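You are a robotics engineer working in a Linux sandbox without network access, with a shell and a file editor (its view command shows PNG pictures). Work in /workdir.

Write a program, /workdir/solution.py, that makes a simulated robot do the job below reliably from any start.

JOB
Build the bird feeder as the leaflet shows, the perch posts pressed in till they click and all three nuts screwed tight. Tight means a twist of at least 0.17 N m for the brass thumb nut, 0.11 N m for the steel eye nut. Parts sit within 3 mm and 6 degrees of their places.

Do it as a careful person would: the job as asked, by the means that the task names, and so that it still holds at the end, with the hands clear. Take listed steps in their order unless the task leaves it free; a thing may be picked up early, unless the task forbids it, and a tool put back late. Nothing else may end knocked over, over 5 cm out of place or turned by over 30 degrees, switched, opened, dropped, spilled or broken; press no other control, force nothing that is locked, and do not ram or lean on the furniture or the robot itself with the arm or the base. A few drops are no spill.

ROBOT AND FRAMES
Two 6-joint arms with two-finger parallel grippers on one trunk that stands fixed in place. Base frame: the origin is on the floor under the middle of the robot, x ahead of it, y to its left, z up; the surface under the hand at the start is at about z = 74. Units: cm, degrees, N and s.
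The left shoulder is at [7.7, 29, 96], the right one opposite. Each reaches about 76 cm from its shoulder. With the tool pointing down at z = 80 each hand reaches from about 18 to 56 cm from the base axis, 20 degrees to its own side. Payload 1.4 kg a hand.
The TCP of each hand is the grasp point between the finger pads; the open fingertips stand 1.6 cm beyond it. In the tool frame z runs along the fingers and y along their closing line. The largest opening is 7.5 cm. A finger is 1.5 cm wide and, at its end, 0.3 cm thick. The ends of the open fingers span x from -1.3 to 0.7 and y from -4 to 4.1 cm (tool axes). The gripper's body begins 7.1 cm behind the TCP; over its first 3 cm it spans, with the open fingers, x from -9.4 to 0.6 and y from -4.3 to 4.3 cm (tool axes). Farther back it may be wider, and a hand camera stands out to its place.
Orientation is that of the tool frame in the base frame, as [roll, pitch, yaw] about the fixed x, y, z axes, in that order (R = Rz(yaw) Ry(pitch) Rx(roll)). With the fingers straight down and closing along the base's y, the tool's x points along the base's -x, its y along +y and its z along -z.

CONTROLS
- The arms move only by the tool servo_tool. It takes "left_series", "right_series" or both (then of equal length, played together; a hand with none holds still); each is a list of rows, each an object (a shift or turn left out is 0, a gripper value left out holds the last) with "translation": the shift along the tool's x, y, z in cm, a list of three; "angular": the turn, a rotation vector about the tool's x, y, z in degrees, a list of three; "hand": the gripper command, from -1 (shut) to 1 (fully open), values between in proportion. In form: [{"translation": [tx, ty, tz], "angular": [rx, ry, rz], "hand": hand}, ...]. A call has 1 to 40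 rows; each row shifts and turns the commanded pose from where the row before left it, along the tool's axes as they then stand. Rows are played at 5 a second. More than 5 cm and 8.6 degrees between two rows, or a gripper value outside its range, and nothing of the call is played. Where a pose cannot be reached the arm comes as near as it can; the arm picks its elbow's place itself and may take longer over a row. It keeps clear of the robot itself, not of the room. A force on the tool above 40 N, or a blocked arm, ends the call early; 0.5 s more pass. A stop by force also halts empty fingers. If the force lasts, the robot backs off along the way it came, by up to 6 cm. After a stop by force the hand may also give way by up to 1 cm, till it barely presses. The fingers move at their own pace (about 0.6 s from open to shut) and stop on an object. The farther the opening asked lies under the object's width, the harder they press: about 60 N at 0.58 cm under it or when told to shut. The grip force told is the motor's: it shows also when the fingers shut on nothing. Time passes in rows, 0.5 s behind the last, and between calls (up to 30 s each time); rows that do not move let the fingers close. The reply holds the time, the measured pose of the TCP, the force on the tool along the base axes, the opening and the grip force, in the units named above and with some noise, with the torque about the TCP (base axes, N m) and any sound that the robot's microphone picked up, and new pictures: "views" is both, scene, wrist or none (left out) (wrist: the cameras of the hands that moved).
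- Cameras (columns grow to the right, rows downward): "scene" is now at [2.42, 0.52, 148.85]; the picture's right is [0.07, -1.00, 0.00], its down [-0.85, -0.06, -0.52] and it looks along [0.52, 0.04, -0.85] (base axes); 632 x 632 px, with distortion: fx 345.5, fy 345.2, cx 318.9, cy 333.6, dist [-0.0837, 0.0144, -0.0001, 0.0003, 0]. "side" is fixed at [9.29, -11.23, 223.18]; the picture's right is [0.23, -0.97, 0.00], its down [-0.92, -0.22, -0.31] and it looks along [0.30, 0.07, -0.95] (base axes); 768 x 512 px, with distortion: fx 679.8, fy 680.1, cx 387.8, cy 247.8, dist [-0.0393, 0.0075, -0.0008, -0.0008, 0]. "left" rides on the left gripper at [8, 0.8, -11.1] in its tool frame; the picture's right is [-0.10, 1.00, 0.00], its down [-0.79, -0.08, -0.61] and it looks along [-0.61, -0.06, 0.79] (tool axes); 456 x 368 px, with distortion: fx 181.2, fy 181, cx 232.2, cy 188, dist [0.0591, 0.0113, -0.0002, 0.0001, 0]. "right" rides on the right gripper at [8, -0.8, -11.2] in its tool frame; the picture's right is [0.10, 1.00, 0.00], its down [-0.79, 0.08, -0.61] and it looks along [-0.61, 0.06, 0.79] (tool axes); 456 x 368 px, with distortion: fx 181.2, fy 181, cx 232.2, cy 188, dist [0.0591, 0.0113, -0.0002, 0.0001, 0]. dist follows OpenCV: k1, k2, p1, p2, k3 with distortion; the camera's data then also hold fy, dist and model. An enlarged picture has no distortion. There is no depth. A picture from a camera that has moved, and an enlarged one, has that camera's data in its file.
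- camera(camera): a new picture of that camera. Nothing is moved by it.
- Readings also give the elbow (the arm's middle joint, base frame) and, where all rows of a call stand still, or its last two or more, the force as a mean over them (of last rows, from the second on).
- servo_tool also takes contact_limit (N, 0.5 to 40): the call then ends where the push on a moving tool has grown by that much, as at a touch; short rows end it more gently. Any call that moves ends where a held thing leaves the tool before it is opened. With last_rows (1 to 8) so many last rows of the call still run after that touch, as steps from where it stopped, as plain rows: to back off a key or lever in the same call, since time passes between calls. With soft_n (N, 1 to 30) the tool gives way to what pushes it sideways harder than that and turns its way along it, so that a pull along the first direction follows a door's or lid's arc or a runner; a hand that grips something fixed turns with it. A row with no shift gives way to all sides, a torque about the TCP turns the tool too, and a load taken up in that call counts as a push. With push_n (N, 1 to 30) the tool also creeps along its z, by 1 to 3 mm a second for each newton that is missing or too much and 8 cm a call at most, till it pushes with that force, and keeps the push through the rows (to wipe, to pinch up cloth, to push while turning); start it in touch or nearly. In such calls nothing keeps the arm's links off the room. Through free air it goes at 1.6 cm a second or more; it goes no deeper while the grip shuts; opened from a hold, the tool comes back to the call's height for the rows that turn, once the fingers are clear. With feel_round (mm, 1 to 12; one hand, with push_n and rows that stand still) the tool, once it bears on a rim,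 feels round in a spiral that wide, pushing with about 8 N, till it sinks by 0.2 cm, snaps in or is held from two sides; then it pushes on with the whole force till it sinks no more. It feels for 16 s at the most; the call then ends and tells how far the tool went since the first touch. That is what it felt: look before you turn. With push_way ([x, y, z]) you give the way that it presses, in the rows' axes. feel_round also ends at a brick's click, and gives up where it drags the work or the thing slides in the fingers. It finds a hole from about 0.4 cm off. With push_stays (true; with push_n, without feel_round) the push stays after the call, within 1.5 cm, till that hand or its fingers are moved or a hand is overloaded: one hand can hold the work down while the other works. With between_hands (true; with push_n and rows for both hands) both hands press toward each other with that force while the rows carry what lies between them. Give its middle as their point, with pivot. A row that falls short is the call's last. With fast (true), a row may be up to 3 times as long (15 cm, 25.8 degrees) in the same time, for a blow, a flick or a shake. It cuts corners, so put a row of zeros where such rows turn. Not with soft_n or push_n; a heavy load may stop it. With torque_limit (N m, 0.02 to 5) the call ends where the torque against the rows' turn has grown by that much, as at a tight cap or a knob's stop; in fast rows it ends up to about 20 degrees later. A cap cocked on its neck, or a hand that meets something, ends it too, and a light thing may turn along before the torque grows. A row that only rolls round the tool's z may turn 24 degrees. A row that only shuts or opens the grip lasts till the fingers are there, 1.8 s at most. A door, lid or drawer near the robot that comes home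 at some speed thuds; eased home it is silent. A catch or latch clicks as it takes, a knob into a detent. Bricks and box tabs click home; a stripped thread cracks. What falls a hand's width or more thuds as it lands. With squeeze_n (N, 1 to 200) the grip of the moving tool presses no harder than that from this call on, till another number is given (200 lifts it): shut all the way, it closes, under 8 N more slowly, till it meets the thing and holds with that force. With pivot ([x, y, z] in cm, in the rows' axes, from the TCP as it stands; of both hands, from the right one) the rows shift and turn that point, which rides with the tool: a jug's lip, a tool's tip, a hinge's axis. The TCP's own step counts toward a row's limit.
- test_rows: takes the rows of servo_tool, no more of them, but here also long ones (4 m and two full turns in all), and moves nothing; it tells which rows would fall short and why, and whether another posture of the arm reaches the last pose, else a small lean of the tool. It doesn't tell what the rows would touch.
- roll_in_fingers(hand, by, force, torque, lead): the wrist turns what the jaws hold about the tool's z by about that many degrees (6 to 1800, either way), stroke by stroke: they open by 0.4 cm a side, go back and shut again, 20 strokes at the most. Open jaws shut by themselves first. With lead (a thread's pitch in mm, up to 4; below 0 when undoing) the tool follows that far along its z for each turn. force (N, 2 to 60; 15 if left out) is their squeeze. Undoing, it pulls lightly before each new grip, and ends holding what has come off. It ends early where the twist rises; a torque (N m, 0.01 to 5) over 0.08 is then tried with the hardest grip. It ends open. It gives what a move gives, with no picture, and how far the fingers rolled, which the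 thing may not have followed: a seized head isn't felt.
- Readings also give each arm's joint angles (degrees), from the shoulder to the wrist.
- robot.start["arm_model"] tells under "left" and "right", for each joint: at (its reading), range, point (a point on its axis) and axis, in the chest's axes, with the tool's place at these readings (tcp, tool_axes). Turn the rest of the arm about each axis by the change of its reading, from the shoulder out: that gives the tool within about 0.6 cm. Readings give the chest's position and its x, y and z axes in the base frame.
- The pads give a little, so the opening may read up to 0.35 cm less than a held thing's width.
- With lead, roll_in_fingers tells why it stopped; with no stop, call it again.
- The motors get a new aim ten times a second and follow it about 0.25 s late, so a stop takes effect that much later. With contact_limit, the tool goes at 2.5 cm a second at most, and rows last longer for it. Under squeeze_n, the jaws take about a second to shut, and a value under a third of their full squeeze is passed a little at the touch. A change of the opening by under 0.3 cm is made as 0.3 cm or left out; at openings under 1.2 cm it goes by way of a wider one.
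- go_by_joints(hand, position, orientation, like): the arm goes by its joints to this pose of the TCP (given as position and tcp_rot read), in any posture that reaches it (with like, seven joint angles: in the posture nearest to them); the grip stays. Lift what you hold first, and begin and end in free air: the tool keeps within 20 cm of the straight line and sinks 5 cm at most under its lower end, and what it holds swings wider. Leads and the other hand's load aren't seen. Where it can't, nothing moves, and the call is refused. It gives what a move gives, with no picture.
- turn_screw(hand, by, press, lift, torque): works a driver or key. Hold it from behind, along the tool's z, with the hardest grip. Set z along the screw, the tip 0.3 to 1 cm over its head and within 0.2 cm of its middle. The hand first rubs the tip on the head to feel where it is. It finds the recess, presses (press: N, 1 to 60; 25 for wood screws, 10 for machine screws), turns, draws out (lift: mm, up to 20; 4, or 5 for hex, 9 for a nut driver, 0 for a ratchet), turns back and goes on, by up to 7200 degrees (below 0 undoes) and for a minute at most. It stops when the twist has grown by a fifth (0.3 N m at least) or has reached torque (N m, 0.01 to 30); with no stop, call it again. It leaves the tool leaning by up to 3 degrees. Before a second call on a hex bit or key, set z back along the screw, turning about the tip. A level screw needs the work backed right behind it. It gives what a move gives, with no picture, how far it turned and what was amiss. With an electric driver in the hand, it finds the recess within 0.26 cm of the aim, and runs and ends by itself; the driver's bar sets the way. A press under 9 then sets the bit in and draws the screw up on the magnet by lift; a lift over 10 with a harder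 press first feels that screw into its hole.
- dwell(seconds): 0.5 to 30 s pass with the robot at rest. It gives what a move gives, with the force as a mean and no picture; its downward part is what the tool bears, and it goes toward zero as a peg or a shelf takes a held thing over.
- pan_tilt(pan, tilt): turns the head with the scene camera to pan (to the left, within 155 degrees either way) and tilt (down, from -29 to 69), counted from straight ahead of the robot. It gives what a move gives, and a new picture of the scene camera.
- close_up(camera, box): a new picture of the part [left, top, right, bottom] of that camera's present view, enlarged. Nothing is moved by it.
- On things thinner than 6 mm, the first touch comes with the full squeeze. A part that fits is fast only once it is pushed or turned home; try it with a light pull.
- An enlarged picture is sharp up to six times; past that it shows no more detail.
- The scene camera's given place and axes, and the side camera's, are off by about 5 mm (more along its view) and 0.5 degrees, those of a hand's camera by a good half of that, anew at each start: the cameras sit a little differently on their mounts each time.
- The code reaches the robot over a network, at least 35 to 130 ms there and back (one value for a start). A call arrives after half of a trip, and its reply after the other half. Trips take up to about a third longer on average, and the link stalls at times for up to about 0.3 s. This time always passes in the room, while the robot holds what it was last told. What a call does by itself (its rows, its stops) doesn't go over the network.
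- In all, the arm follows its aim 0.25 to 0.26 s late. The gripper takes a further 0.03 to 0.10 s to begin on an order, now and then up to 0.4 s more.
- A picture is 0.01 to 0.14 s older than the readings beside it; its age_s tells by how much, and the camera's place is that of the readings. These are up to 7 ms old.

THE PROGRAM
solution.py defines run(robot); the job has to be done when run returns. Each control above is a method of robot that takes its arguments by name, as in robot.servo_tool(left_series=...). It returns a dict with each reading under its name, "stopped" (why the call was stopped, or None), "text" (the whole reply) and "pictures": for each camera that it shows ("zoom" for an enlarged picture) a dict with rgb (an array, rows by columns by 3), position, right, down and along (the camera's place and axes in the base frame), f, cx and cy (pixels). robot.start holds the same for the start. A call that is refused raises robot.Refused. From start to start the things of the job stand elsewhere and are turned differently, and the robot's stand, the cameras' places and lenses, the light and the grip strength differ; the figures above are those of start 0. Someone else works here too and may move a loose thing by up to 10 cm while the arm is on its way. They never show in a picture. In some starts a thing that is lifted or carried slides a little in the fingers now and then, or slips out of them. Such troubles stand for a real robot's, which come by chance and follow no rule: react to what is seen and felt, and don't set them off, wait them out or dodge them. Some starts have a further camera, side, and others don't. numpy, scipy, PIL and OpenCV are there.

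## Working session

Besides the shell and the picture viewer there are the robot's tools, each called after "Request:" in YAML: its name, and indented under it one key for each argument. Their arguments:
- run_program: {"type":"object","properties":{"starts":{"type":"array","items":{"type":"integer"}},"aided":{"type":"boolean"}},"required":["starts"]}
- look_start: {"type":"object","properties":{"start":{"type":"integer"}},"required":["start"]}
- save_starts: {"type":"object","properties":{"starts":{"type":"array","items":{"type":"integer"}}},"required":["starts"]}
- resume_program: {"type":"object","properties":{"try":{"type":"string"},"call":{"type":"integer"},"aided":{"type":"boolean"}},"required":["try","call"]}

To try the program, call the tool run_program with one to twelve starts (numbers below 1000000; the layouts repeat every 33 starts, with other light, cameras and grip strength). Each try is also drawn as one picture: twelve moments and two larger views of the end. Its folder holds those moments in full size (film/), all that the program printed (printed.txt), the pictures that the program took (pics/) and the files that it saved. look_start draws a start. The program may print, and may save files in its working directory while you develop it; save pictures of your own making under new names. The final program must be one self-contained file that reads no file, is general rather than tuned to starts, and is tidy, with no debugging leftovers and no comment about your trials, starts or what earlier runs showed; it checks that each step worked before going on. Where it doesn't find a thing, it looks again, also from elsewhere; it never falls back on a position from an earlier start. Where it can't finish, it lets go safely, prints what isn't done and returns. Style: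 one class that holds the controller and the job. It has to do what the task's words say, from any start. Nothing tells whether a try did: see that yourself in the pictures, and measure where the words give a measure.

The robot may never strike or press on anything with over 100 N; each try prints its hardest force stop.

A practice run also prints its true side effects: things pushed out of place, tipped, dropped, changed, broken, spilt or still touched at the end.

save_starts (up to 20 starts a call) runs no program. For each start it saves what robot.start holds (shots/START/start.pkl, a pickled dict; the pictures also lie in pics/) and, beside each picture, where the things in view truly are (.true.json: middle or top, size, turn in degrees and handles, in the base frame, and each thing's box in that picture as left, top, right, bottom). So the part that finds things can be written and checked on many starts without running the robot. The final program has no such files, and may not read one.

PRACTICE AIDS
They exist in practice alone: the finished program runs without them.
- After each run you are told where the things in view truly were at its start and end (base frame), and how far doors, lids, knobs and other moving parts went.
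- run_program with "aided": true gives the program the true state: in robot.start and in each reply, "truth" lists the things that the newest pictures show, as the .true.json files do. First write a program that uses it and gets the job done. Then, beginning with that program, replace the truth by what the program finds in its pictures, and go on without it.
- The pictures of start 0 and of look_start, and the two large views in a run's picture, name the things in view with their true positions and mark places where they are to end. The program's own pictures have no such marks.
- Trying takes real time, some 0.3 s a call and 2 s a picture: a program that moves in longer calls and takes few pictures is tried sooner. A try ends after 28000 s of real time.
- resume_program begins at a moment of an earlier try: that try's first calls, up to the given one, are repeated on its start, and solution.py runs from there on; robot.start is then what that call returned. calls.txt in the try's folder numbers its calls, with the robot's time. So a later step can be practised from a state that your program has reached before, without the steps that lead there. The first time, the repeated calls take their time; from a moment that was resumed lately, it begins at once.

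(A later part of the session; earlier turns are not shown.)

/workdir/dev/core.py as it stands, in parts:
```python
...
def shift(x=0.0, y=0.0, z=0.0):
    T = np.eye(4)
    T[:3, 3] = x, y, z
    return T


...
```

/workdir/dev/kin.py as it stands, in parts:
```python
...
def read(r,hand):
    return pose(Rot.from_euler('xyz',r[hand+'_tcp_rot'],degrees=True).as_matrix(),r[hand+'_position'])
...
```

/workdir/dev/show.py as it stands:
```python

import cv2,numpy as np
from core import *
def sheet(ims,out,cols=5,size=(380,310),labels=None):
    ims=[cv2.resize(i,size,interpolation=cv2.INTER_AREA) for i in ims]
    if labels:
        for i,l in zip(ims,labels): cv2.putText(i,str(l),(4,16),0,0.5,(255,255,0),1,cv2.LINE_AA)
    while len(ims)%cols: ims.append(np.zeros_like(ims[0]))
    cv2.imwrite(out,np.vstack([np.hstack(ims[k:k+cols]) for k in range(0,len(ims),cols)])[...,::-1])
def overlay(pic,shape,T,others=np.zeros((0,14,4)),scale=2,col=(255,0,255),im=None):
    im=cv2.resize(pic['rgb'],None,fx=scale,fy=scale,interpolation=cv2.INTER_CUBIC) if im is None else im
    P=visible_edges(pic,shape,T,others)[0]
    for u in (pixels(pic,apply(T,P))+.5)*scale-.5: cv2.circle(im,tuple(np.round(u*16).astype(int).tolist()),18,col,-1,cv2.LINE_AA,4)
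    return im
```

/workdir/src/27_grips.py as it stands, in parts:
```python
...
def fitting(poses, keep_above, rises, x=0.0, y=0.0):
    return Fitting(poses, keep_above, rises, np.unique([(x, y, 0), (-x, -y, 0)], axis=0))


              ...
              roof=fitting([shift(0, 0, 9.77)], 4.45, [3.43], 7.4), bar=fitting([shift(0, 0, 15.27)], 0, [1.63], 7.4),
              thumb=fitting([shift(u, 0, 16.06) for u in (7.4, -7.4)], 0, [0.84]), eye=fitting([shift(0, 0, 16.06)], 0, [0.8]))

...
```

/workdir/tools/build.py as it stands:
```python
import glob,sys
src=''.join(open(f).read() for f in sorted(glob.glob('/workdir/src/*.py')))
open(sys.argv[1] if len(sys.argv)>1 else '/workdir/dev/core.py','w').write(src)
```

```bash
cd /workdir && cat tools/mk.py tools/last.sh tools/pics.py dev/rig.py tmp/ld.py; ls runs/022_start18 | head -30; cat solution.py | tail -30
```

```text
#!/usr/bin/env python3
"""mk.py RUN CALL 'body' -> writes a dev solution.py"""
import sys,subprocess,textwrap
snap='' if sys.argv[1]=='-' else ",'/workdir/runs/%s/snap%04d.pkl'"%(sys.argv[1],int(sys.argv[2]))
open('/workdir/solution.py','w').write('''import sys; sys.path.insert(0,'/workdir/dev')
from rig import *
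def run(robot):
    b=boot(robot%s)
    def do(*names):
        for n in names:
            while n not in b.seat:
                m=b.plan(n); print(say(m)); b.carry_out(m); b.snap(n)
    try:
%s
    except Exception: print(traceback.format_exc())
'''%(snap,textwrap.indent(sys.argv[3],' '*8)))
subprocess.run(['python3','/workdir/tools/build.py'],cwd='/workdir')
#!/bin/bash
# prints the log of the newest run (without fit lines unless $1=all)
d=$(ls -d /workdir/runs/*_start* | tail -1); echo $d
if [ "$1" = all ]; then cat $d/out.txt; else grep -v '^   \[' $d/out.txt | grep -v confirm; fi
#!/usr/bin/env python3
"""pics.py [RUN] k1 k2 ... | a-b  -> tmp/a.jpg of the fit overlays"""
import sys,glob,os,cv2; sys.path.insert(0,'/workdir/dev')
from show import sheet
a=sys.argv[1:]; d=sorted(glob.glob('/workdir/runs/*_start*'))[-1]
if '_' in a[0]: d='/workdir/runs/'+a.pop(0)
fs=sorted(glob.glob(d+'/f0*.jpg')+glob.glob(d+'/f1*.jpg')+glob.glob(d+'/f2*.jpg')); out=[]
for x in a:
    lo,hi=(map(int,x.split('-')) if '-' in x else (int(x),int(x)))
    out+=[f for f in fs if lo<=int(f[-8:-4])<=hi]
n=len(out); cols=1 if n==1 else 2 if n<=4 else 3 if n<=9 else 4 if n<=16 else 5
w={1:800,2:600,3:450,4:360,5:300}[cols]
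if os.path.exists('/workdir/tmp/a.jpg'): os.remove('/workdir/tmp/a.jpg')
sheet([cv2.imread(f)[...,::-1] for f in out],'/workdir/tmp/a.jpg',cols,(w,int(w*.8)),[f[-8:-4] for f in out])
"""dev wrapper: logging, pictures, snapshots for resume"""
from core import *
import core,sys,pickle,time,os,traceback,glob
from show import overlay
np.set_printoptions(suppress=True,linewidth=200,precision=2)
class Proxy:
    def __init__(s,robot,n=0): s.r=robot; s.n=n; s.start=robot.start; s.Refused=robot.Refused; s.t=robot.start['t']; s.log=open('moves.txt','w',buffering=1); s.w={}; s.w0=time.time()
    def __getattr__(s,k):
        def f(**a):
            w=time.time(); out=getattr(s.r,k)(**a); w=time.time()-w; s.w[k]=s.w.get(k,0)+w; s.n+=1; s.t=out.get('t',s.t)
            if k not in('close_up','test_rows'):
                hs=[h for h in SIDE if h+'_series' in a or a.get('hand')==h]
                s.log.write('%d %.1f (%.1f) %s %s rows%s %s\n'%(s.n,s.t,w,k,{x:v for x,v in a.items() if 'series' not in x},[len(a.get(h+'_series',[])) for h in hs],' '.join('%s p%s F%s M%s w%s f%s'%(h[0],out[h+'_position'],out[h+'_force'],out[h+'_ft_torque'],out[h+'_width'],out[h+'_finger_force']) for h in hs))+''.join('    '+l+'\n' for l in said(out)))
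            return out
        return f
def said(r): return [l for l in r['text'].split('\n') if l and not l.startswith(('left_','right_','chest','head','t:')) and 'joints allow' not in l and 'stops so far' not in l]
class Dev(FeederBuilder):
    k=0; keep=True
    def note(s,*w):
        if w[0]=='fit':
            _,n,p,f=w; s.k+=1
            print('   [%d] %s %s s%.2f n%d part%.2f moved%.2f odd%.0f'%(s.k,p['camera'],n,f['score'],f['count'],f['part'],f['moved'],f.get('odd',0)))
            if s.keep:
                im=p.get('im'); p['im']=overlay(p,s.shape(n),f['pose'],s.screens(p,n),1.5,(255,0,255) if f['score']>0.38 else (255,0,0),im); p.setdefault('k',s.k)
                cv2.imwrite('f%04d.jpg'%p['k'],p['im'][...,::-1])
                if n in s.things and (s.parent[n] in SIDE or s.keep=='all'): pickle.dump(dict(pic={k:p[k] for k in('rgb','f','cx','cy','camera')},view=s.pose(s.eye(p['camera'])),poses={m:s.pose(m) for m in s.things+list(SIDE)},width=dict(s.width),name=n),open('f%04d.pkl'%p['k'],'wb'))
        elif w[0]=='snap': s.snap(*w[1:])
        elif w[0]=='survey':
            M=w[1]; im=M['rgb'].copy(); view=inv(s.pose('scene'))
            for n in s.things: overlay(M,s.shape(n),view@s.pose(n),s.screens(M,n),1,im=im)
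            cv2.imwrite('survey%d.jpg'%s.robot.n,cv2.resize(im[im.shape[0]//4:im.shape[0]*4//5],None,fx=.6,fy=.6,interpolation=cv2.INTER_AREA)[...,::-1]); print('missing',[n for n in THINGS if n not in s.things])
        else: print('#%d %.0fs'%(s.robot.n,s.robot.t),*[said({'text':x}) if isinstance(x,str) and '\n' in x else x for x in w])
    def snap(s,tag=''):
        d={k:v for k,v in s.__dict__.items() if k!='robot'}
        d['lens']={c:{k:v for k,v in p.items() if k in('rgb','f','cx','cy','dist')} for c,p in s.lens.items()}; d['reply']={k:v for k,v in s.reply.items() if k!='pictures'}
        pickle.dump(d,open('snap%04d.pkl'%s.robot.n,'wb')); print('SNAP',s.robot.n,tag,'t=%.0f wall %.0f cpu %.0f'%(s.robot.t,time.time()-s.robot.w0,time.process_time()),{k:int(v) for k,v in s.robot.w.items()})
def boot(robot,snap=None):
    sys.stdout=open('out.txt','w',buffering=1)
    if snap is None: return Dev(Proxy(robot))
    b=Dev.__new__(Dev); b.__dict__.update(pickle.load(open(snap,'rb'))); b.robot=Proxy(robot,int(snap[-8:-4])); b.__dict__.setdefault('adrift',set()); return b
def say(m): return None if m is None else 'MOVE %s %s %s cost %.1f w%.1f tilt %.0f slant %.0f to %s grasp at %s'%(m['name'],m['hand'],'fit' if m['goal']['fits'] else 'table',m['cost'],m['width'],180-tilt(m['target']@m['grasp']),apart(m['grasp'],m['reach'])[1],m['target'][:3,3],m['grasp'][:3,3])
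import sys,pickle,time; sys.path.insert(0,'/workdir/dev')
from rig import *
class NoRobot:
    n=0;t=0
def ld(f):
    b=Dev.__new__(Dev); b.__dict__.update(pickle.load(open('/workdir/runs/'+f,'rb'))); b.robot=NoRobot(); return b
calls.txt
f0001.jpg
f0005.jpg
f0006.jpg
f0010.jpg
f0014.jpg
f0015.jpg
f0019.jpg
f0023.jpg
f0024.jpg
f0025.jpg
f0026.jpg
f0026.pkl
f0027.jpg
f0031.jpg
f0031.pkl
f0033.jpg
f0033.pkl
f0036.jpg
f0036.pkl
f0039.jpg
f0039.pkl
f0042.jpg
f0042.pkl
f0044.jpg
f0044.pkl
f0046.jpg
f0046.pkl
f0048.jpg
f0048.pkl
import sys; sys.path.insert(0,'/workdir/dev')
from rig import *
def run(robot):
    b=boot(robot)
    def do(*names):
        for n in names:
            while n not in b.seat:
                m=b.plan(n); print(say(m)); b.carry_out(m); b.snap(n)
    try:

        b.begin(); b.snap('begun')
        do('end 1','end 2','pane 1','pane 2','roof','bar','thumb 1')

    except Exception: print(traceback.format_exc())
```

```bash
cd /workdir && ls runs/022_start18/ | grep -v '^f0' | head -60; tail -40 runs/022_start18/out.txt | cut -c1-220
```

```text
calls.txt
film
film.png
moves.txt
out.txt
pics
printed.txt
snap0042.pkl
snap0053.pkl
snap0088.pkl
snap0101.pkl
snap0132.pkl
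snap0143.pkl
snap0246.pkl
snap0258.pkl
snap0293.pkl
snap0306.pkl
snap0330.pkl
snap0340.pkl
snap0362.pkl
snap0374.pkl
solution.py
survey32.jpg
#356 329s seen [ 0.03  0.02  0.92  0.03 -0.05  0.88]
#357 331s lowered [-0.08 -0.05  0.18 -0.08 -0.14  0.15] [3.8, -2.2, -1.9]
   [483] left floor s0.00 n0 part0.00 moved0.00 odd0
   [484] left rod 1 s0.36 n33 part0.47 moved0.11 odd0
   [485] left rod 2 s0.43 n34 part0.45 moved0.56 odd15
   [486] left bar s0.84 n164 part0.90 moved0.21 odd1
   [487] left floor s0.00 n0 part0.00 moved0.00 odd0
   [488] left rod 1 s0.00 n0 part0.00 moved0.00 odd0
   [489] left rod 2 s0.41 n36 part0.48 moved0.08 odd0
   [490] left bar s0.93 n44 part0.24 moved0.17 odd3
   [491] left floor s0.00 n0 part0.00 moved0.00 odd0
   [492] left rod 1 s0.35 n35 part0.50 moved0.05 odd0
   [493] left rod 2 s0.00 n0 part0.00 moved0.00 odd0
   [494] left bar s0.81 n83 part0.45 moved0.02 odd1
#362 334s left at [-0.16 -0.02  0.16 -0.16 -0.11  0.03]
SNAP 362 bar t=334 wall 780 cpu 50 {'servo_tool': 450, 'pan_tilt': 3, 'close_up': 278}
MOVE thumb 1 right fit cost 3.3 w2.5 tilt 0 slant 8 to [43.95 -9.32 90.17] grasp at [-0.03 -0.1   1.75]
   [495] right floor s0.89 n110 part0.18 moved0.42 odd4
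   [496] right wedge s0.82 n146 part0.67 moved0.05 odd1
   [497] right pan 1 s0.77 n23 part0.20 moved0.01 odd0
   [498] right rail 1 s0.82 n102 part0.37 moved0.06 odd1
   [499] right thumb 1 s0.76 n78 part0.99 moved0.21 odd9
   [500] right thumb 1 s0.70 n86 part1.01 moved0.14 odd5
   [501] right thumb 1 s0.68 n88 part0.99 moved0.03 odd1
#371 353s before closing [-0.1  -0.01 -0.   -0.   -0.   -0.  ] [-0.4, -1.5, 1.8]
#372 355s closed 2.42 2.46
   [502] right thumb 1 s0.59 n66 part0.73 moved0.25 odd14
#374 356s in hand [-0.03 -0.05 -0.08 -2.03 -4.    0.03]
SNAP 374  t=356 wall 807 cpu 51 {'servo_tool': 471, 'pan_tilt': 3, 'close_up': 283}
Traceback (most recent call last):
  File "solution.py", line 12, in run
    do('end 1','end 2','pane 1','pane 2','roof','bar','thumb 1')
    ~~^^^^^^^^^^^^^^^^^^^^^^^^^^^^^^^^^^^^^^^^^^^^^^^^^^^^^^^^^^
  File "solution.py", line 8, in do
    m=b.plan(n); print(say(m)); b.carry_out(m); b.snap(n)
                                ~~~~~~~~~~~^^^
  File "/workdir/dev/core.py", line 1944, in carry_out
    raise Trouble(f'{name} sits badly in the fingers')
core.Trouble: thumb 1 sits badly in the fingers
```

View /workdir/runs/022_start18/film.png

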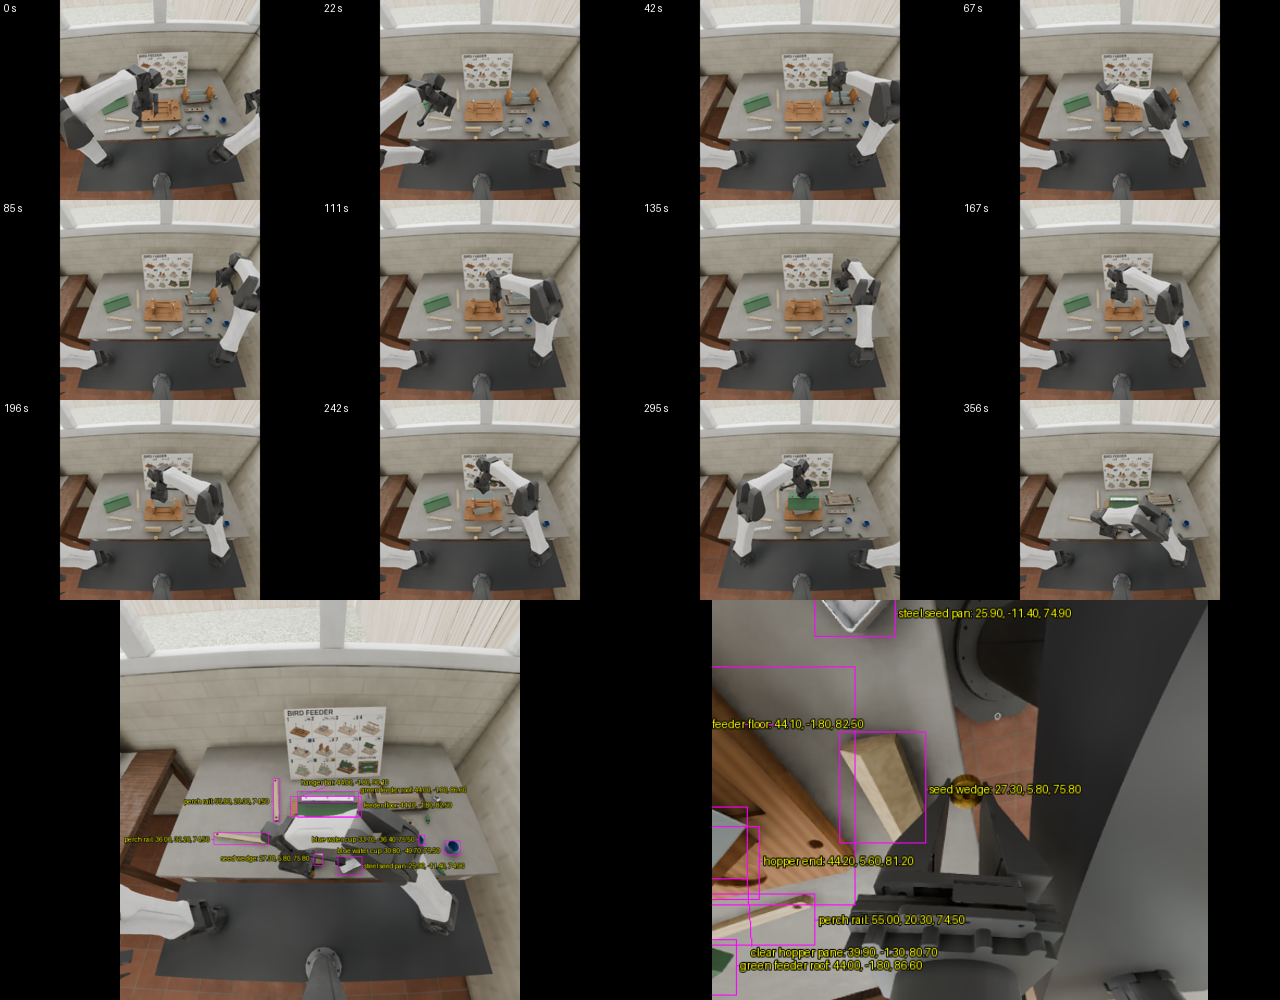

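```bash
cd /workdir && grep -v '^   \[' runs/022_start18/out.txt | grep -v confirm | sed -n '/MOVE pane 1/,/MOVE roof/p' | cut -c1-170
```

```text
MOVE pane 1 right fit cost 0.3 w0.3 tilt 10 slant 0 to [39.96 -1.78 78.08] grasp at [ 0.13 -0.    6.98]
#140 132s before closing [-0.    0.11 -0.    0.    0.   -0.01] [0.7, -1.3, 0.4]
#141 133s closed 0.21 0.3
#143 135s in hand [ 0.1  -0.01  0.07 -0.17  0.54  0.12]
SNAP 143  t=135 wall 348 cpu 17 {'servo_tool': 195, 'pan_tilt': 3, 'close_up': 133}
#152 144s aimed 0 [ 0.09 -0.01  8.3   0.09 -0.02  8.35]
#153 145s pushed [0.09 0.02 7.83 0.09 0.04 7.85] [0.8, 1.4, 7.0]
#157 145s seen [-0.09 -0.01  8.   -0.09  0.02  7.97]
#161 150s aimed 1 [-0.05  0.07  8.32 -0.05  0.01  8.32]
#162 152s pushed [ 0.06  0.03  7.86  0.06 -0.06  7.86] [1.3, 1.9, 10.0]
#166 152s seen [-0.1   0.01  8.01 -0.1  -0.08  7.97]
#168 155s aimed 2 [ 0.02  0.04  8.3   0.02 -0.04  8.33]
#169 156s pushed [ 0.03 -0.05  7.94  0.03 -0.14  7.92] [1.3, 1.4, 11.2]
#173 156s seen [-0.04 -0.03  8.03 -0.04 -0.14  7.98]
#176 161s aimed 3 [-0.03 -0.    8.32 -0.03 -0.01  8.29]
#177 162s pushed [0.   0.05 7.96 0.   0.03 7.93] [1.3, 2.0, 12.0]
#181 162s seen [-0.08  0.04  8.05 -0.08  0.01  7.99]
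#183 165s aimed 4 [-0.01 -0.1   8.28 -0.01  0.01  8.29]
#184 167s pushed [-0.03 -0.12  7.95 -0.03 -0.    7.94] [1.0, 0.7, 11.5]
#188 167s seen [-0.14 -0.1   8.05 -0.14 -0.02  7.99]
#193 173s aimed 5 [-0.14  0.19  8.34 -0.14  0.01  8.39]
#194 174s pushed [0.09 0.22 7.81 0.09 0.03 7.95] [1.0, 2.8, 10.2]
#198 174s seen [-0.1   0.16  7.84 -0.1  -0.02  7.97]
#203 180s aimed 6 [ 0.01 -0.07  8.26  0.01 -0.09  8.24]
#204 181s pushed [ 0.04 -0.01  8.02  0.04  0.01  7.97] [1.1, 2.0, 8.9]
#208 181s seen [-0.05 -0.03  8.07 -0.05 -0.02  7.99]
#213 187s aimed 7 [ 0.06 -0.15  8.11  0.06 -0.05  8.2 ]
#214 189s pushed [ 0.17 -0.1   7.81  0.16 -0.03  7.93] [0.7, 1.1, 8.6]
#218 189s seen [ 0.08 -0.09  7.88  0.08 -0.03  7.97]
#223 194s aimed 8 [-0.22 -0.1   8.42 -0.22  0.14  8.39]
#224 196s pushed [-0.26 -0.14  7.91 -0.26  0.08  7.79] [1.6, -0.3, 9.5]
#228 196s seen [-0.33 -0.05  8.04 -0.33  0.12  7.85]
#233 202s aimed 9 [ 0.05 -0.23  8.34  0.05  0.16  8.33]
#234 204s pushed [-0.03 -0.47  7.73 -0.04  0.04  7.65] [1.8, 1.4, 6.9]
#238 204s seen [-0.23 -0.65  7.71 -0.24 -0.08  7.6 ]
#239 206s lowered [-0.18 -0.89  5.62 -0.2  -0.03  5.49] [-0.8, 0.7, 1.1]
#241 209s lowered [-0.31 -0.85  0.43 -0.34  0.06  0.43] [-0.7, 1.2, 1.4]
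#243 210s lowered [-0.27 -0.96  0.24 -0.3   0.05  0.29] [-3.5, -0.7, 1.6]
#246 213s left at [-0.36 -0.47  0.06 -0.37  0.2   0.03]
SNAP 246 pane 1 t=213 wall 551 cpu 27 {'servo_tool': 316, 'pan_tilt': 3, 'close_up': 206}
MOVE pane 2 right fit cost 0.9 w0.3 tilt 20 slant 0 to [47.17 -1.95 78.07] grasp at [ 0.16 -0.    6.95]
#255 221s before closing [-0.08  0.01  0.04 -0.    0.    0.  ] [-0.5, 0.9, 0.2]
#256 222s closed 0.21 0.3
#258 224s in hand [ 0.11  0.    0.07 -0.    0.31  0.  ]
SNAP 258  t=224 wall 570 cpu 27 {'servo_tool': 329, 'pan_tilt': 3, 'close_up': 211}
#270 233s aimed 0 [ 0.09 -0.09  8.18  0.09 -0.11  8.2 ]
#271 235s pushed [-0.23  0.42  7.7  -0.23  0.38  7.57] [1.9, 0.2, 1.3]
#275 235s seen [-0.31  0.44  7.77 -0.31  0.4   7.64]
#280 240s aimed 1 [-0.1   0.05  8.49 -0.1   0.09  8.43]
#281 242s pushed [-0.33  0.46  7.67 -0.33  0.51  7.49] [2.4, 0.8, 3.0]
#285 242s seen [-0.4   0.44  7.73 -0.41  0.49  7.51]
#286 245s lowered [-0.58  1.05  6.02 -0.58  1.07  5.66] [-0.1, -1.2, -1.0]
#288 247s lowered [-0.39  1.18  0.82 -0.39  1.17  0.61] [3.0, 2.3, 0.9]
#290 248s lowered [-0.41  1.2   0.1  -0.42  1.17 -0.11] [3.4, 1.6, 0.2]
#293 251s left at [-0.41  1.3   0.05 -0.41  1.24 -0.22]
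SNAP 293 pane 2 t=251 wall 641 cpu 31 {'servo_tool': 369, 'pan_tilt': 3, 'close_up': 239}
MOVE roof left fit cost 3.6 w2.4 tilt 30 slant 0 to [43.97 -1.85 83.87] grasp at [-0.41  0.    6.36]
```

```bash
cd /workdir && sed -n '/SNAP 143/,/#181/p' runs/022_start18/out.txt | cut -c1-100 | head -70
```

```text
SNAP 143  t=135 wall 348 cpu 17 {'servo_tool': 195, 'pan_tilt': 3, 'close_up': 133}
   [117] right floor s0.84 n268 part0.48 moved0.15 odd1
   [118] right end 2 s0.62 n66 part0.80 moved0.12 odd2
   [119] right roof s0.75 n213 part0.51 moved0.24 odd4
   [120] right end 1 s0.88 n160 part0.68 moved0.04 odd1
   [121] right end 1 s0.89 n160 part0.68 moved0.02 odd0
   [122] right end 2 s0.63 n63 part0.77 moved0.02 odd0
   [123] right pane 1 s0.69 n67 part0.56 moved0.05 odd2
   [124] scene floor s0.73 n202 part0.33 moved0.21 odd6
   [125] scene end 1 s0.68 n88 part0.50 moved0.04 odd2
   [126] scene end 2 s0.73 n98 part0.37 moved0.05 odd1
   [127] scene pane 1 s0.94 n76 part0.40 moved0.12 odd1
   [128] right floor s0.84 n263 part0.47 moved0.12 odd3
   [129] right end 1 s0.89 n136 part0.58 moved0.03 odd0
   [130] right end 2 s0.60 n62 part0.75 moved0.05 odd1
   [131] right pane 1 s0.71 n67 part0.56 moved0.03 odd1
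   [132] right floor s0.77 n26 part0.05 moved0.04 odd2
   [133] right end 1 s0.67 n33 part0.14 moved0.03 odd2
   [134] right end 2 s0.00 n0 part0.00 moved0.00 odd0
   [135] right pane 1 s0.75 n18 part0.15 moved0.01 odd1
   [136] right floor s0.56 n33 part0.06 moved0.12 odd7
   [137] right end 1 s0.00 n0 part0.00 moved0.00 odd0
   [138] right end 2 s0.38 n31 part0.37 moved0.06 odd2
   [139] right pane 1 s0.55 n24 part0.20 moved0.04 odd1
#152 144s aimed 0 [ 0.09 -0.01  8.3   0.09 -0.02  8.35]
#153 145s pushed [0.09 0.02 7.83 0.09 0.04 7.85] [0.8, 1.4, 7.0]
   [140] scene floor s0.75 n200 part0.32 moved0.07 odd1
   [141] scene end 1 s0.69 n88 part0.50 moved0.02 odd0
   [142] scene end 2 s0.74 n96 part0.36 moved0.03 odd1
   [143] scene pane 1 s0.92 n71 part0.37 moved0.10 odd2
   [144] right floor s0.86 n261 part0.47 moved0.05 odd1
   [145] right end 1 s0.89 n126 part0.54 moved0.02 odd0
   [146] right end 2 s0.59 n63 part0.73 moved0.05 odd1
   [147] right pane 1 s0.73 n66 part0.55 moved0.02 odd0
   [148] right floor s0.78 n27 part0.05 moved0.02 odd1
   [149] right end 1 s0.72 n28 part0.12 moved0.04 odd1
   [150] right end 2 s0.00 n0 part0.00 moved0.00 odd0
   [151] right pane 1 s0.76 n18 part0.15 moved0.02 odd1
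   [152] right floor s0.57 n30 part0.05 moved0.05 odd1
   [153] right end 1 s0.00 n0 part0.00 moved0.00 odd0
   [154] right end 2 s0.38 n31 part0.36 moved0.05 odd2
   [155] right pane 1 s0.52 n22 part0.18 moved0.02 odd1
#157 145s seen [-0.09 -0.01  8.   -0.09  0.02  7.97]
#161 150s aimed 1 [-0.05  0.07  8.32 -0.05  0.01  8.32]
#162 152s pushed [ 0.06  0.03  7.86  0.06 -0.06  7.86] [1.3, 1.9, 10.0]
   [156] scene floor s0.74 n208 part0.34 moved0.04 odd1
   [157] scene end 1 s0.68 n88 part0.50 moved0.01 odd0
   [158] scene end 2 s0.74 n94 part0.36 moved0.03 odd1
   [159] scene pane 1 s0.93 n72 part0.38 moved0.09 odd1
   [160] right floor s0.85 n262 part0.47 moved0.03 odd0
   [161] right end 1 s0.88 n125 part0.53 moved0.02 odd0
   [162] right end 2 s0.58 n63 part0.72 moved0.06 odd1
   [163] right pane 1 s0.73 n65 part0.55 moved0.02 odd0
   [164] right floor s0.78 n27 part0.05 moved0.02 odd1
   [165] right end 1 s0.74 n26 part0.11 moved0.05 odd2
   [166] right end 2 s0.00 n0 part0.00 moved0.00 odd0
   [167] right pane 1 s0.75 n16 part0.13 moved0.02 odd0
   [168] right floor s0.57 n30 part0.05 moved0.04 odd1
   [169] right end 1 s0.00 n0 part0.00 moved0.00 odd0
   [170] right end 2 s0.33 n30 part0.34 moved0.02 odd0
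   [171] right pane 1 s0.51 n22 part0.18 moved0.02 odd1
#166 152s seen [-0.1   0.01  8.01 -0.1  -0.08  7.97]
#168 155s aimed 2 [ 0.02  0.04  8.3   0.02 -0.04  8.33]
#169 156s pushed [ 0.03 -0.05  7.94  0.03 -0.14  7.92] [1.3, 1.4, 11.2]
   [172] scene floor s0.74 n210 part0.34 moved0.02 odd0
   [173] scene end 1 s0.69 n86 part0.49 moved0.01 odd0
   [174] scene end 2 s0.75 n94 part0.36 moved0.03 odd1
   [175] scene pane 1 s0.93 n73 part0.38 moved0.07 odd1
   [176] right floor s0.84 n262 part0.47 moved0.04 odd1
   [177] right end 1 s0.89 n129 part0.55 moved0.01 odd0
```

```bash
cd /workdir && python3 tools/pics.py 022_start18 140 144 148 152 && ls runs/022_start18/pics | sed -n '95,125p'
```

```text
063_zoom.json
063_zoom.png
066_zoom.json
066_zoom.png
067_zoom.json
067_zoom.png
070_zoom.json
070_zoom.png
072_zoom.json
072_zoom.png
075_zoom.json
075_zoom.png
077_zoom.json
077_zoom.png
079_zoom.json
079_zoom.png
080_zoom.json
080_zoom.png
081_zoom.json
081_zoom.png
088_zoom.json
088_zoom.png
097_zoom.json
097_zoom.png
100_zoom.json
100_zoom.png
103_zoom.json
103_zoom.png
104_zoom.json
104_zoom.png
106_zoom.json
```

View /workdir/tmp/a.jpg

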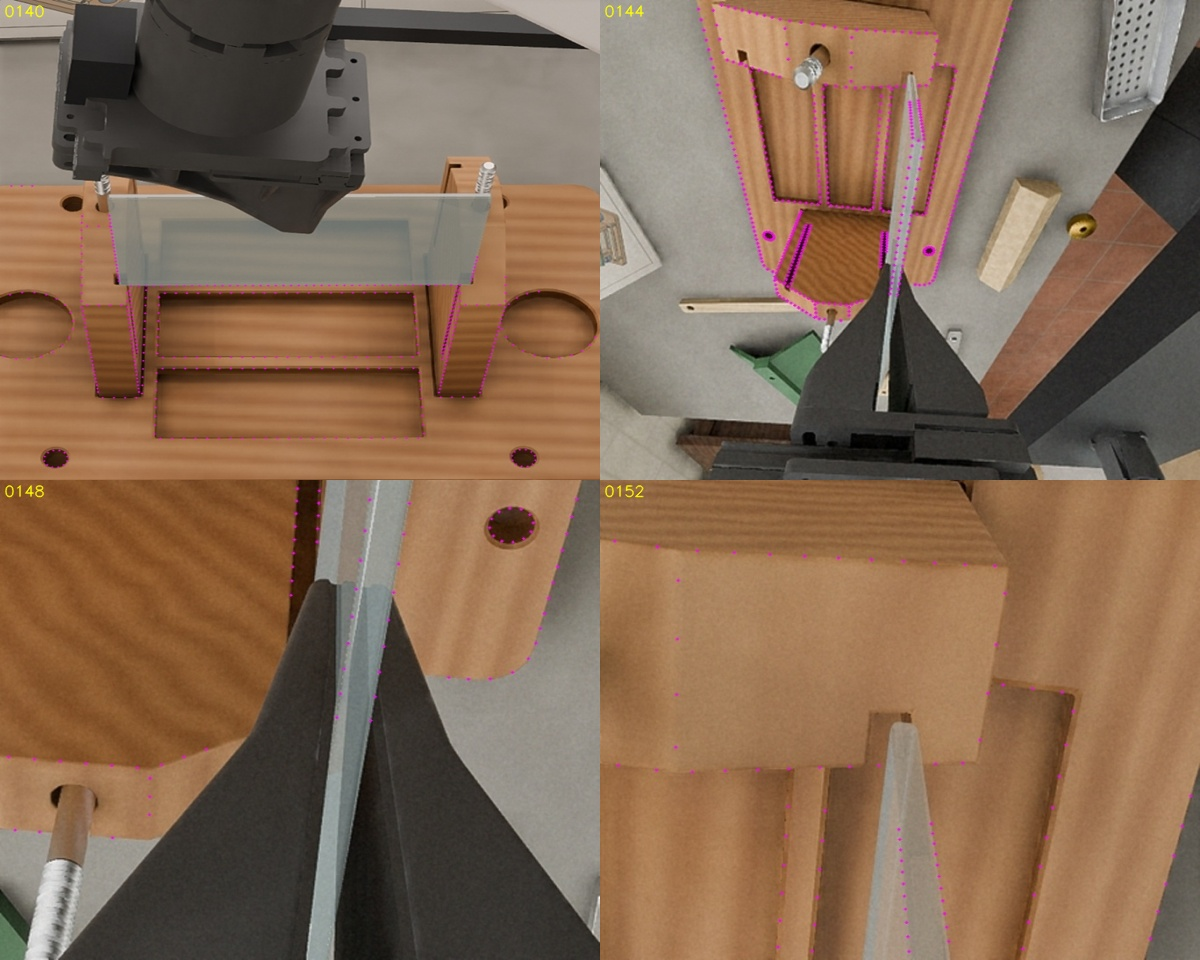

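```bash
cd /workdir && python3 - <<'E'
import re
p='src/27_grips.py'; s=open(p).read()
s=s.replace("thumb=fitting([shift(u, 0, 16.06) for u in (7.4, -7.4)], 0, [0.84])","thumb=fitting([shift(u, 0, 16.06) for u in (7.4, -7.4)], 0.3, [0.84])")
open(p,'w').write(s)
E
python3 tools/mk.py 022_start18 362 "
name='thumb 1'
m=b.plan(name); print(say(m)); hand=m['hand']; b.pick(m)
m['goal']['lean']=12
target=b.destination(hand,name,m['goal'])
place=inv(b.pose('floor'))@target; seat=b.nearest_alike(name,min(b.free_places(name),key=lambda T:apart(T,place)[0]),place)
b.bring_over(hand,name,place); place=seat; rise=0.84
def st(tag):
    r=b.reply; print('#%d %.0fs'%(b.robot.n,b.robot.t),tag,'off',b.offsets(name,place).ravel(),'tilt %.1f'%tilt(b.pose(name)),'tool',(inv(b.pose('floor')@place)@b.pose(hand))[:3,3],'F',r[hand+'_force'],'M',r[hand+'_ft_torque'],'w',r[hand+'_width'],'q',b.angles[hand].round(),'floor',b.pose('floor')[:2,3],said(r))
for k in range(2):
    b.sight('scene',name,place); b.sight(hand,name,place)
    b.home_in(hand,lambda:b.over(name,place,rise+0.3),0.07); st('aim')
b.snap('aimed')
for k in range(3):
    b.slide(hand,-0.25*UP,0.1); st('push'); b.sight(hand,name,place); st('seen')
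for k in range(7):
    b.call('roll_in_fingers',hand=hand,by=360 if k<2 else 720,lead=1.0,force=15,torque=0.3); st('rolled')
    if k==0: b.enter(name,shift(0,0,rise)@place,spread(0.1,1),'floor')
    b.loosen(name,spread((0.05,0.05,0.2),1)); b.sight(hand,name,place); b.sight('scene',name,place); st('seen')
b.snap('done')
"
```

```text
(no output)
```

Request:
resume_program:
  try: "022_start18"
  call: 362

```text
start 18: the program ran to its end; ended at 617 s after 53 calls; force stops 0; side effects: none; picture: runs/023_start18/film.png
truly, at the start (base frame, cm): feeder floor middle [43.0, -2.0, 82.5], turned -90.0 degrees; seed wedge middle [27.3, 5.8, 75.8], turned -91.0 degrees; steel seed pan middle [25.9, -11.4, 74.9], turned 115.0 degrees; blue water cup middle [33.7, -36.4, 75.5], turned 120.0 degrees; perch rail middle [36.0, 32.2, 74.5], turned -98.0 degrees; hopper end middle [53.1, -22.4, 80.8], turned -87.0 degrees; clear hopper pane middle [50.8, -33.2, 78.4], turned -87.0 degrees; steel seed pan middle [27.3, -25.5, 74.9], turned -90.0 degrees; blue water cup middle [30.8, -49.7, 75.5], turned -62.0 degrees; perch rail middle [55.0, 20.3, 74.5], turned -172.0 degrees; hopper end middle [54.0, -43.6, 80.8], turned 93.0 degrees; clear hopper pane middle [56.4, -32.9, 78.4], turned -87.0 degrees; green feeder roof middle [51.7, 38.0, 76.7], turned 113.0 degrees; hanger bar middle [28.0, 31.6, 74.8], turned -83.0 degrees; green perch post middle [22.6, -33.8, 74.8], turned -100.0 degrees; green perch post middle [33.9, -23.9, 74.8], turned -61.0 degrees
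truly, at the end (base frame, cm): feeder floor middle [44.6, -2.0, 82.5], turned -93.0 degrees; seed wedge middle [27.3, 5.8, 75.8], turned -91.0 degrees; steel seed pan middle [25.9, -11.4, 74.9], turned 115.0 degrees; blue water cup middle [33.7, -36.4, 75.5], turned 120.0 degrees; perch rail middle [36.0, 32.2, 74.5], turned -98.0 degrees; hopper end middle [45.0, 5.4, 81.2], turned -93.0 degrees; clear hopper pane middle [53.7, -1.3, 75.9], turned -96.0 degrees; steel seed pan middle [27.3, -25.5, 74.9], turned -90.0 degrees; blue water cup middle [30.8, -49.7, 75.5], turned -62.0 degrees; perch rail middle [55.0, 20.3, 74.5], turned -172.0 degrees; hopper end middle [44.1, -9.4, 81.2], turned 87.0 degrees; clear hopper pane middle [40.5, -1.2, 80.7], turned -86.0 degrees; green feeder roof middle [44.5, -2.0, 86.6], turned 87.0 degrees; hanger bar middle [44.7, -2.0, 90.1], turned -93.0 degrees; green perch post middle [22.6, -33.8, 74.8], turned -100.0 degrees; green perch post middle [33.9, -23.9, 74.8], turned -61.0 degrees
```

```bash
cd /workdir; tools/last.sh | cut -c1-520
```

```text
/workdir/runs/023_start18
MOVE thumb 1 right fit cost 4.2 w2.5 tilt 0 slant 8 to [43.95 -9.32 90.17] grasp at [-0.03 -0.1   2.2 ]
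#371 353s before closing [-0.13  0.   -0.07  0.    0.    0.  ] [-0.2, -0.1, -0.1]
#372 355s closed 2.42 2.46
#374 356s in hand [ 0.01 -0.05  0.2  -1.72 -5.28  0.03]
#382 365s aim off [0.03 0.04 1.17] tilt 0.4 tool [-0.   -0.    3.07] F [-0.9, -0.6, -1.3] M [0.0, 0.02, 0.03] w 2.42 q [26. 34. 70. 69. 95. 71.] floor [43.92 -1.87] []
#388 369s aim off [-0.03 -0.01  1.12] tilt 0.3 tool [-0.01 -0.08  3.02] F [1.3, 0.3, -0.5] M [-0.02, 0.01, 0.01] w 2.42 q [26. 34. 71. 69. 95. 71.] floor [43.94 -1.87] []
SNAP 388 aimed t=369 wall 60 cpu 3 {'servo_tool': 42, 'close_up': 14}
#389 370s push off [-0.04 -0.    0.97] tilt 0.2 tool [-0.03 -0.07  2.87] F [0.2, -0.5, 0.0] M [0.0, -0.01, 0.01] w 2.42 q [26. 34. 71. 68. 95. 71.] floor [43.94 -1.87] []
#390 370s seen off [-0.02 -0.09  0.99] tilt 0.4 tool [ 0.04 -0.12  2.87] F [0.2, -0.5, 0.0] M [0.0, -0.01, 0.01] w 2.42 q [26. 33. 72. 68. 95. 71.] floor [43.93 -1.89] []
#391 372s push off [-0.06  0.01  0.78] tilt 0.3 tool [-0.05 -0.06  2.66] F [-1.6, -0.7, -1.4] M [-0.02, 0.07, -0.01] w 2.37 q [26. 34. 72. 68. 95. 71.] floor [43.93 -1.89] []
#392 372s seen off [-0.01 -0.03  0.62] tilt 2.6 tool [ 0.   -0.13  2.66] F [-1.6, -0.7, -1.4] M [-0.02, 0.07, -0.01] w 2.37 q [26. 34. 72. 68. 95. 71.] floor [43.94 -1.89] []
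#393 373s push off [-0.01  0.05  0.6 ] tilt 2.5 tool [-0.03 -0.06  2.63] F [2.5, 1.1, 6.3] M [-0.22, 0.34, -0.01] w 2.37 q [26. 34. 72. 67. 96. 71.] floor [43.94 -1.89] []
#394 373s seen off [-0.   -0.02  0.59] tilt 2.6 tool [ 0.01 -0.11  2.63] F [2.5, 1.1, 6.3] M [-0.22, 0.34, -0.01] w 2.37 q [26. 33. 72. 67. 95. 71.] floor [43.92 -1.89] []
#395 403s rolled off [-0.26  0.21  0.34] tilt 2.2 tool [-0.33 -0.05  2.37] F [-1.0, -1.0, -0.6] M [0.02, 0.0, 0.03] w 3.77 q [27. 34. 71. 67. 96. 71.] floor [43.92 -1.89] ['fingers rolled: 360.0', 'strokes: 3']
#397 403s seen off [ 0.01 -0.03  0.54] tilt 2.5 tool [-0.19 -0.07  2.41] F [-1.0, -1.0, -0.6] M [0.02, 0.0, 0.03] w 3.77 q [27. 34. 72. 67. 96. 71.] floor [43.95 -1.84] ['fingers rolled: 360.0', 'strokes: 3']
#398 433s rolled off [ 0.01 -0.03  0.54] tilt 2.5 tool [-0.15 -0.16  2.06] F [1.7, 1.0, 0.2] M [-0.04, 0.02, 0.03] w 3.77 q [27. 34. 72. 67. 96. 71.] floor [43.95 -1.84] ['fingers rolled: 360.0', 'strokes: 3']
#400 433s seen off [ 0.01 -0.04  0.43] tilt 2.4 tool [-0.05 -0.17  2.04] F [1.7, 1.0, 0.2] M [-0.04, 0.02, 0.03] w 3.77 q [27. 34. 73. 67. 96. 71.] floor [43.94 -1.82] ['fingers rolled: 360.0', 'strokes: 3']
#401 504s rolled off [ 0.01 -0.04  0.43] tilt 2.4 tool [ 0.18 -0.64  1.6 ] F [0.6, 0.1, 0.5] M [-0.01, 0.01, 0.04] w 3.72 q [ 36.  40.  64.  70.  96. -35.] floor [43.94 -1.82] ['fingers rolled: 600.0', 'strokes: 7', 'stopped: the twist at the wrist rose to the torque asked for']
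#403 504s seen off [-0.07 -0.15  0.26] tilt 0.6 tool [-0.25  0.13  1.7 ] F [0.6, 0.1, 0.5] M [-0.01, 0.01, 0.04] w 3.72 q [ 36.  40.  64.  70.  96. -35.] floor [43.64 -2.17] ['fingers rolled: 600.0', 'strokes: 7', 'stopped: the twist at the wrist rose to the torque asked for']
#404 570s rolled off [-0.07 -0.15  0.26] tilt 0.6 tool [-0.22  0.36  1.66] F [-0.4, -0.6, -0.1] M [0.01, 0.0, 0.0] w 5.82 q [ 36.  41.  62.  71.  96. -35.] floor [43.64 -2.17] ['fingers rolled: 342.0', 'strokes: 9', 'stopped: the twist at the wrist rose to the torque asked for']
#406 570s seen off [-0.08 -0.2   0.08] tilt 0.2 tool [-0.18 -0.15  1.64] F [-0.4, -0.6, -0.1] M [0.01, 0.0, 0.0] w 5.82 q [ 36.  41.  62.  71.  96. -35.] floor [43.87 -2.01] ['fingers rolled: 342.0', 'strokes: 9', 'stopped: the twist at the wrist rose to the torque asked for']
#407 585s rolled off [-0.08 -0.2   0.08] tilt 0.2 tool [-0.02 -0.24  1.54] F [0.5, 0.3, -0.1] M [-0.01, 0.05, 0.02] w 3.9 q [ 36.  41.  63.  71.  96. -32.] floor [43.87 -2.01] ['fingers rolled: 0.0', 'strokes: 2', 'stopped: the twist at the wrist rose to the torque asked for']
#409 585s seen off [-0.11 -0.2   0.11] tilt 0.3 tool [-0.06 -0.29  1.57] F [0.5, 0.3, -0.1] M [-0.01, 0.05, 0.02] w 3.9 q [ 36.  41.  63.  71.  96. -32.] floor [43.98 -1.97] ['fingers rolled: 0.0', 'strokes: 2', 'stopped: the twist at the wrist rose to the torque asked for']
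#410 614s rolled off [-0.11 -0.2   0.11] tilt 0.3 tool [ 0.48 -3.08  0.97] F [0.1, 0.3, -0.1] M [-0.02, -0.01, -0.01] w 0.0 q [30. 31. 80. 64. 96. 68.] floor [43.98 -1.97] ['fingers rolled: 82.0', 'strokes: 2', 'stopped: the grip shut on nothing']
#412 614s seen off [-0.12 -0.2   0.1 ] tilt 0.3 tool [ 0.92 -3.76  0.93] F [0.1, 0.3, -0.1] M [-0.02, -0.01, -0.01] w 0.0 q [30. 31. 80. 64. 96. 68.] floor [44.05 -1.98] ['fingers rolled: 82.0', 'strokes: 2', 'stopped: the grip shut on nothing']
#413 617s rolled off [-0.12 -0.2   0.1 ] tilt 0.3 tool [ 0.83 -3.71  0.92] F [0.0, -0.1, 0.6] M [-0.02, 0.02, 0.02] w 0.0 q [30. 31. 79. 64. 96. 68.] floor [44.05 -1.98] ['fingers rolled: 0.0', 'strokes: 0', 'stopped: the jaws are shut, and hold nothing']
#415 617s seen off [-0.12 -0.2   0.11] tilt 0.3 tool [ 1.04 -4.16  1.04] F [0.0, -0.1, 0.6] M [-0.02, 0.02, 0.02] w 0.0 q [30. 31. 80. 64. 96. 68.] floor [44.65 -2.09] ['fingers rolled: 0.0', 'strokes: 0', 'stopped: the jaws are shut, and hold nothing']
SNAP 415 done t=617 wall 568 cpu 6 {'servo_tool': 50, 'close_up': 40, 'roll_in_fingers': 471}
```

```bash
cd /workdir && grep -n 'thumb 1 s' runs/023_start18/out.txt | cut -c1-90; grep -A3 roll_in runs/023_start18/moves.txt | cut -c1-260 | head -30
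```

```text
6:   [499] right thumb 1 s0.76 n78 part0.99 moved0.13 odd4
7:   [500] right thumb 1 s0.70 n84 part1.00 moved0.16 odd5
8:   [501] right thumb 1 s0.69 n86 part1.01 moved0.04 odd1
11:   [502] right thumb 1 s0.59 n66 part0.73 moved0.31 odd14
18:   [508] right thumb 1 s0.72 n65 part0.72 moved0.02 odd2
22:   [512] scene thumb 1 s0.69 n25 part0.27 moved0.10 odd1
26:   [516] right thumb 1 s0.64 n65 part0.72 moved0.05 odd2
31:   [520] scene thumb 1 s0.65 n27 part0.29 moved0.07 odd3
35:   [524] right thumb 1 s0.64 n66 part0.73 moved0.03 odd1
42:   [528] right thumb 1 s0.62 n66 part0.73 moved0.05 odd2
48:   [532] right thumb 1 s0.79 n63 part0.70 moved0.18 odd1
54:   [536] right thumb 1 s0.78 n63 part0.70 moved0.01 odd0
60:   [540] right thumb 1 s0.76 n90 part0.99 moved0.43 odd3
64:   [544] scene thumb 1 s0.83 n59 part0.64 moved0.03 odd1
70:   [548] right thumb 1 s0.74 n92 part1.00 moved0.08 odd0
74:   [552] scene thumb 1 s0.82 n63 part0.68 moved0.04 odd1
80:   [556] right thumb 1 s0.70 n81 part0.95 moved0.88 odd24
84:   [560] scene thumb 1 s0.00 n5 part0.00 moved0.00 odd0
90:   [564] right thumb 1 s0.75 n78 part0.91 moved0.27 odd6
94:   [568] scene thumb 1 s0.90 n9 part0.10 moved0.04 odd0
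100:   [572] right thumb 1 s0.73 n79 part0.93 moved0.05 odd0
104:   [576] scene thumb 1 s0.87 n11 part0.12 moved0.07 odd1
110:   [580] right thumb 1 s0.00 n0 part0.00 moved0.00 odd0
114:   [584] scene thumb 1 s0.00 n0 part0.00 moved0.00 odd0
120:   [588] right thumb 1 s0.00 n0 part0.00 moved0.00 odd0
124:   [592] scene thumb 1 s0.00 n0 part0.00 moved0.00 odd0
395 402.9 (46.9) roll_in_fingers {'hand': 'right', 'by': 360, 'lead': 1.0, 'force': 15, 'torque': 0.3} rows[0] r p[43.99, -8.31, 92.67] F[-1.0, -1.0, -0.6] M[0.02, 0.0, 0.03] w3.77 f0.0
    fingers rolled: 360.0
    strokes: 3
398 433.4 (53.0) roll_in_fingers {'hand': 'right', 'by': 360, 'lead': 1.0, 'force': 15, 'torque': 0.3} rows[0] r p[43.82, -8.33, 92.31] F[1.7, 1.0, 0.2] M[-0.04, 0.02, 0.03] w3.77 f0.1
    fingers rolled: 360.0
    strokes: 3
401 503.7 (131.1) roll_in_fingers {'hand': 'right', 'by': 720, 'lead': 1.0, 'force': 15, 'torque': 0.3} rows[0] r p[43.29, -8.17, 91.99] F[0.6, 0.1, 0.5] M[-0.01, 0.01, 0.04] w3.72 f0.1
    fingers rolled: 600.0
    strokes: 7
    stopped: the twist at the wrist rose to the torque asked for
404 569.6 (148.8) roll_in_fingers {'hand': 'right', 'by': 720, 'lead': 1.0, 'force': 15, 'torque': 0.3} rows[0] r p[43.45, -8.22, 91.97] F[-0.4, -0.6, -0.1] M[0.01, 0.0, 0.0] w5.82 f0.1
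    fingers rolled: 342.0
    strokes: 9
    stopped: the twist at the wrist rose to the torque asked for
407 584.9 (32.8) roll_in_fingers {'hand': 'right', 'by': 720, 'lead': 1.0, 'force': 15, 'torque': 0.3} rows[0] r p[43.27, -8.21, 91.86] F[0.5, 0.3, -0.1] M[-0.01, 0.05, 0.02] w3.9 f0.0
    fingers rolled: 0.0
    strokes: 2
    stopped: the twist at the wrist rose to the torque asked for
410 614.4 (56.1) roll_in_fingers {'hand': 'right', 'by': 720, 'lead': 1.0, 'force': 15, 'torque': 0.3} rows[0] r p[40.64, -7.22, 91.27] F[0.1, 0.3, -0.1] M[-0.02, -0.01, -0.01] w0.0 f0.1
    fingers rolled: 82.0
    strokes: 2
    stopped: the grip shut on nothing
413 617.0 (2.6) roll_in_fingers {'hand': 'right', 'by': 720, 'lead': 1.0, 'force': 15, 'torque': 0.3} rows[0] r p[40.65, -7.22, 91.27] F[0.0, -0.1, 0.6] M[-0.02, 0.02, 0.02] w0.0 f0.1
    fingers rolled: 0.0
    strokes: 0
    stopped: the jaws are shut, and hold nothing
```

View /workdir/runs/023_start18/film.png

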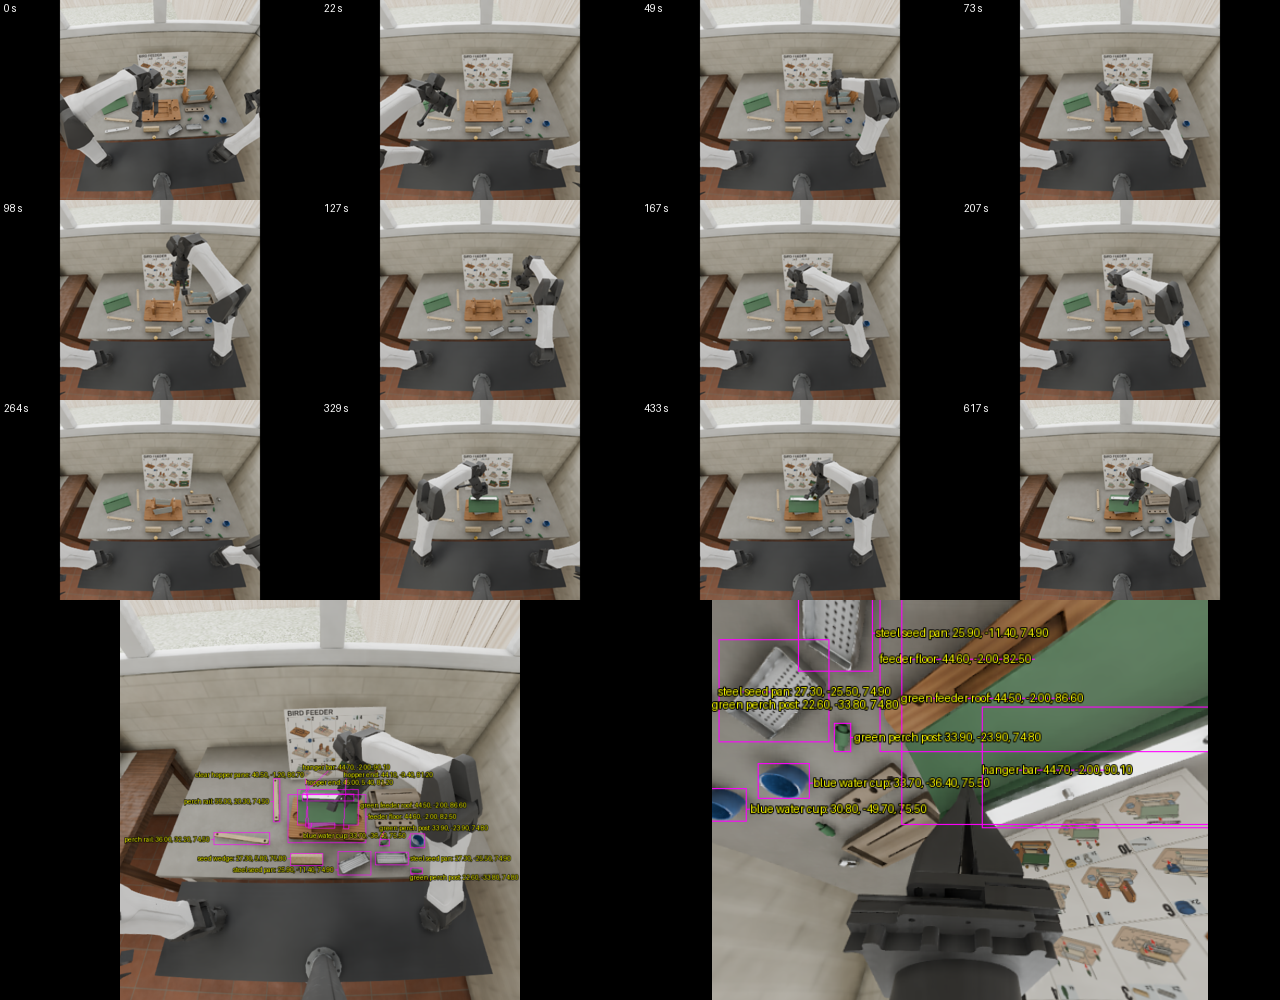

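```bash
cd /workdir && python3 tools/pics.py 023_start18 502 521 533 537 541 545 553 561 569
```

```text
(no output)
```

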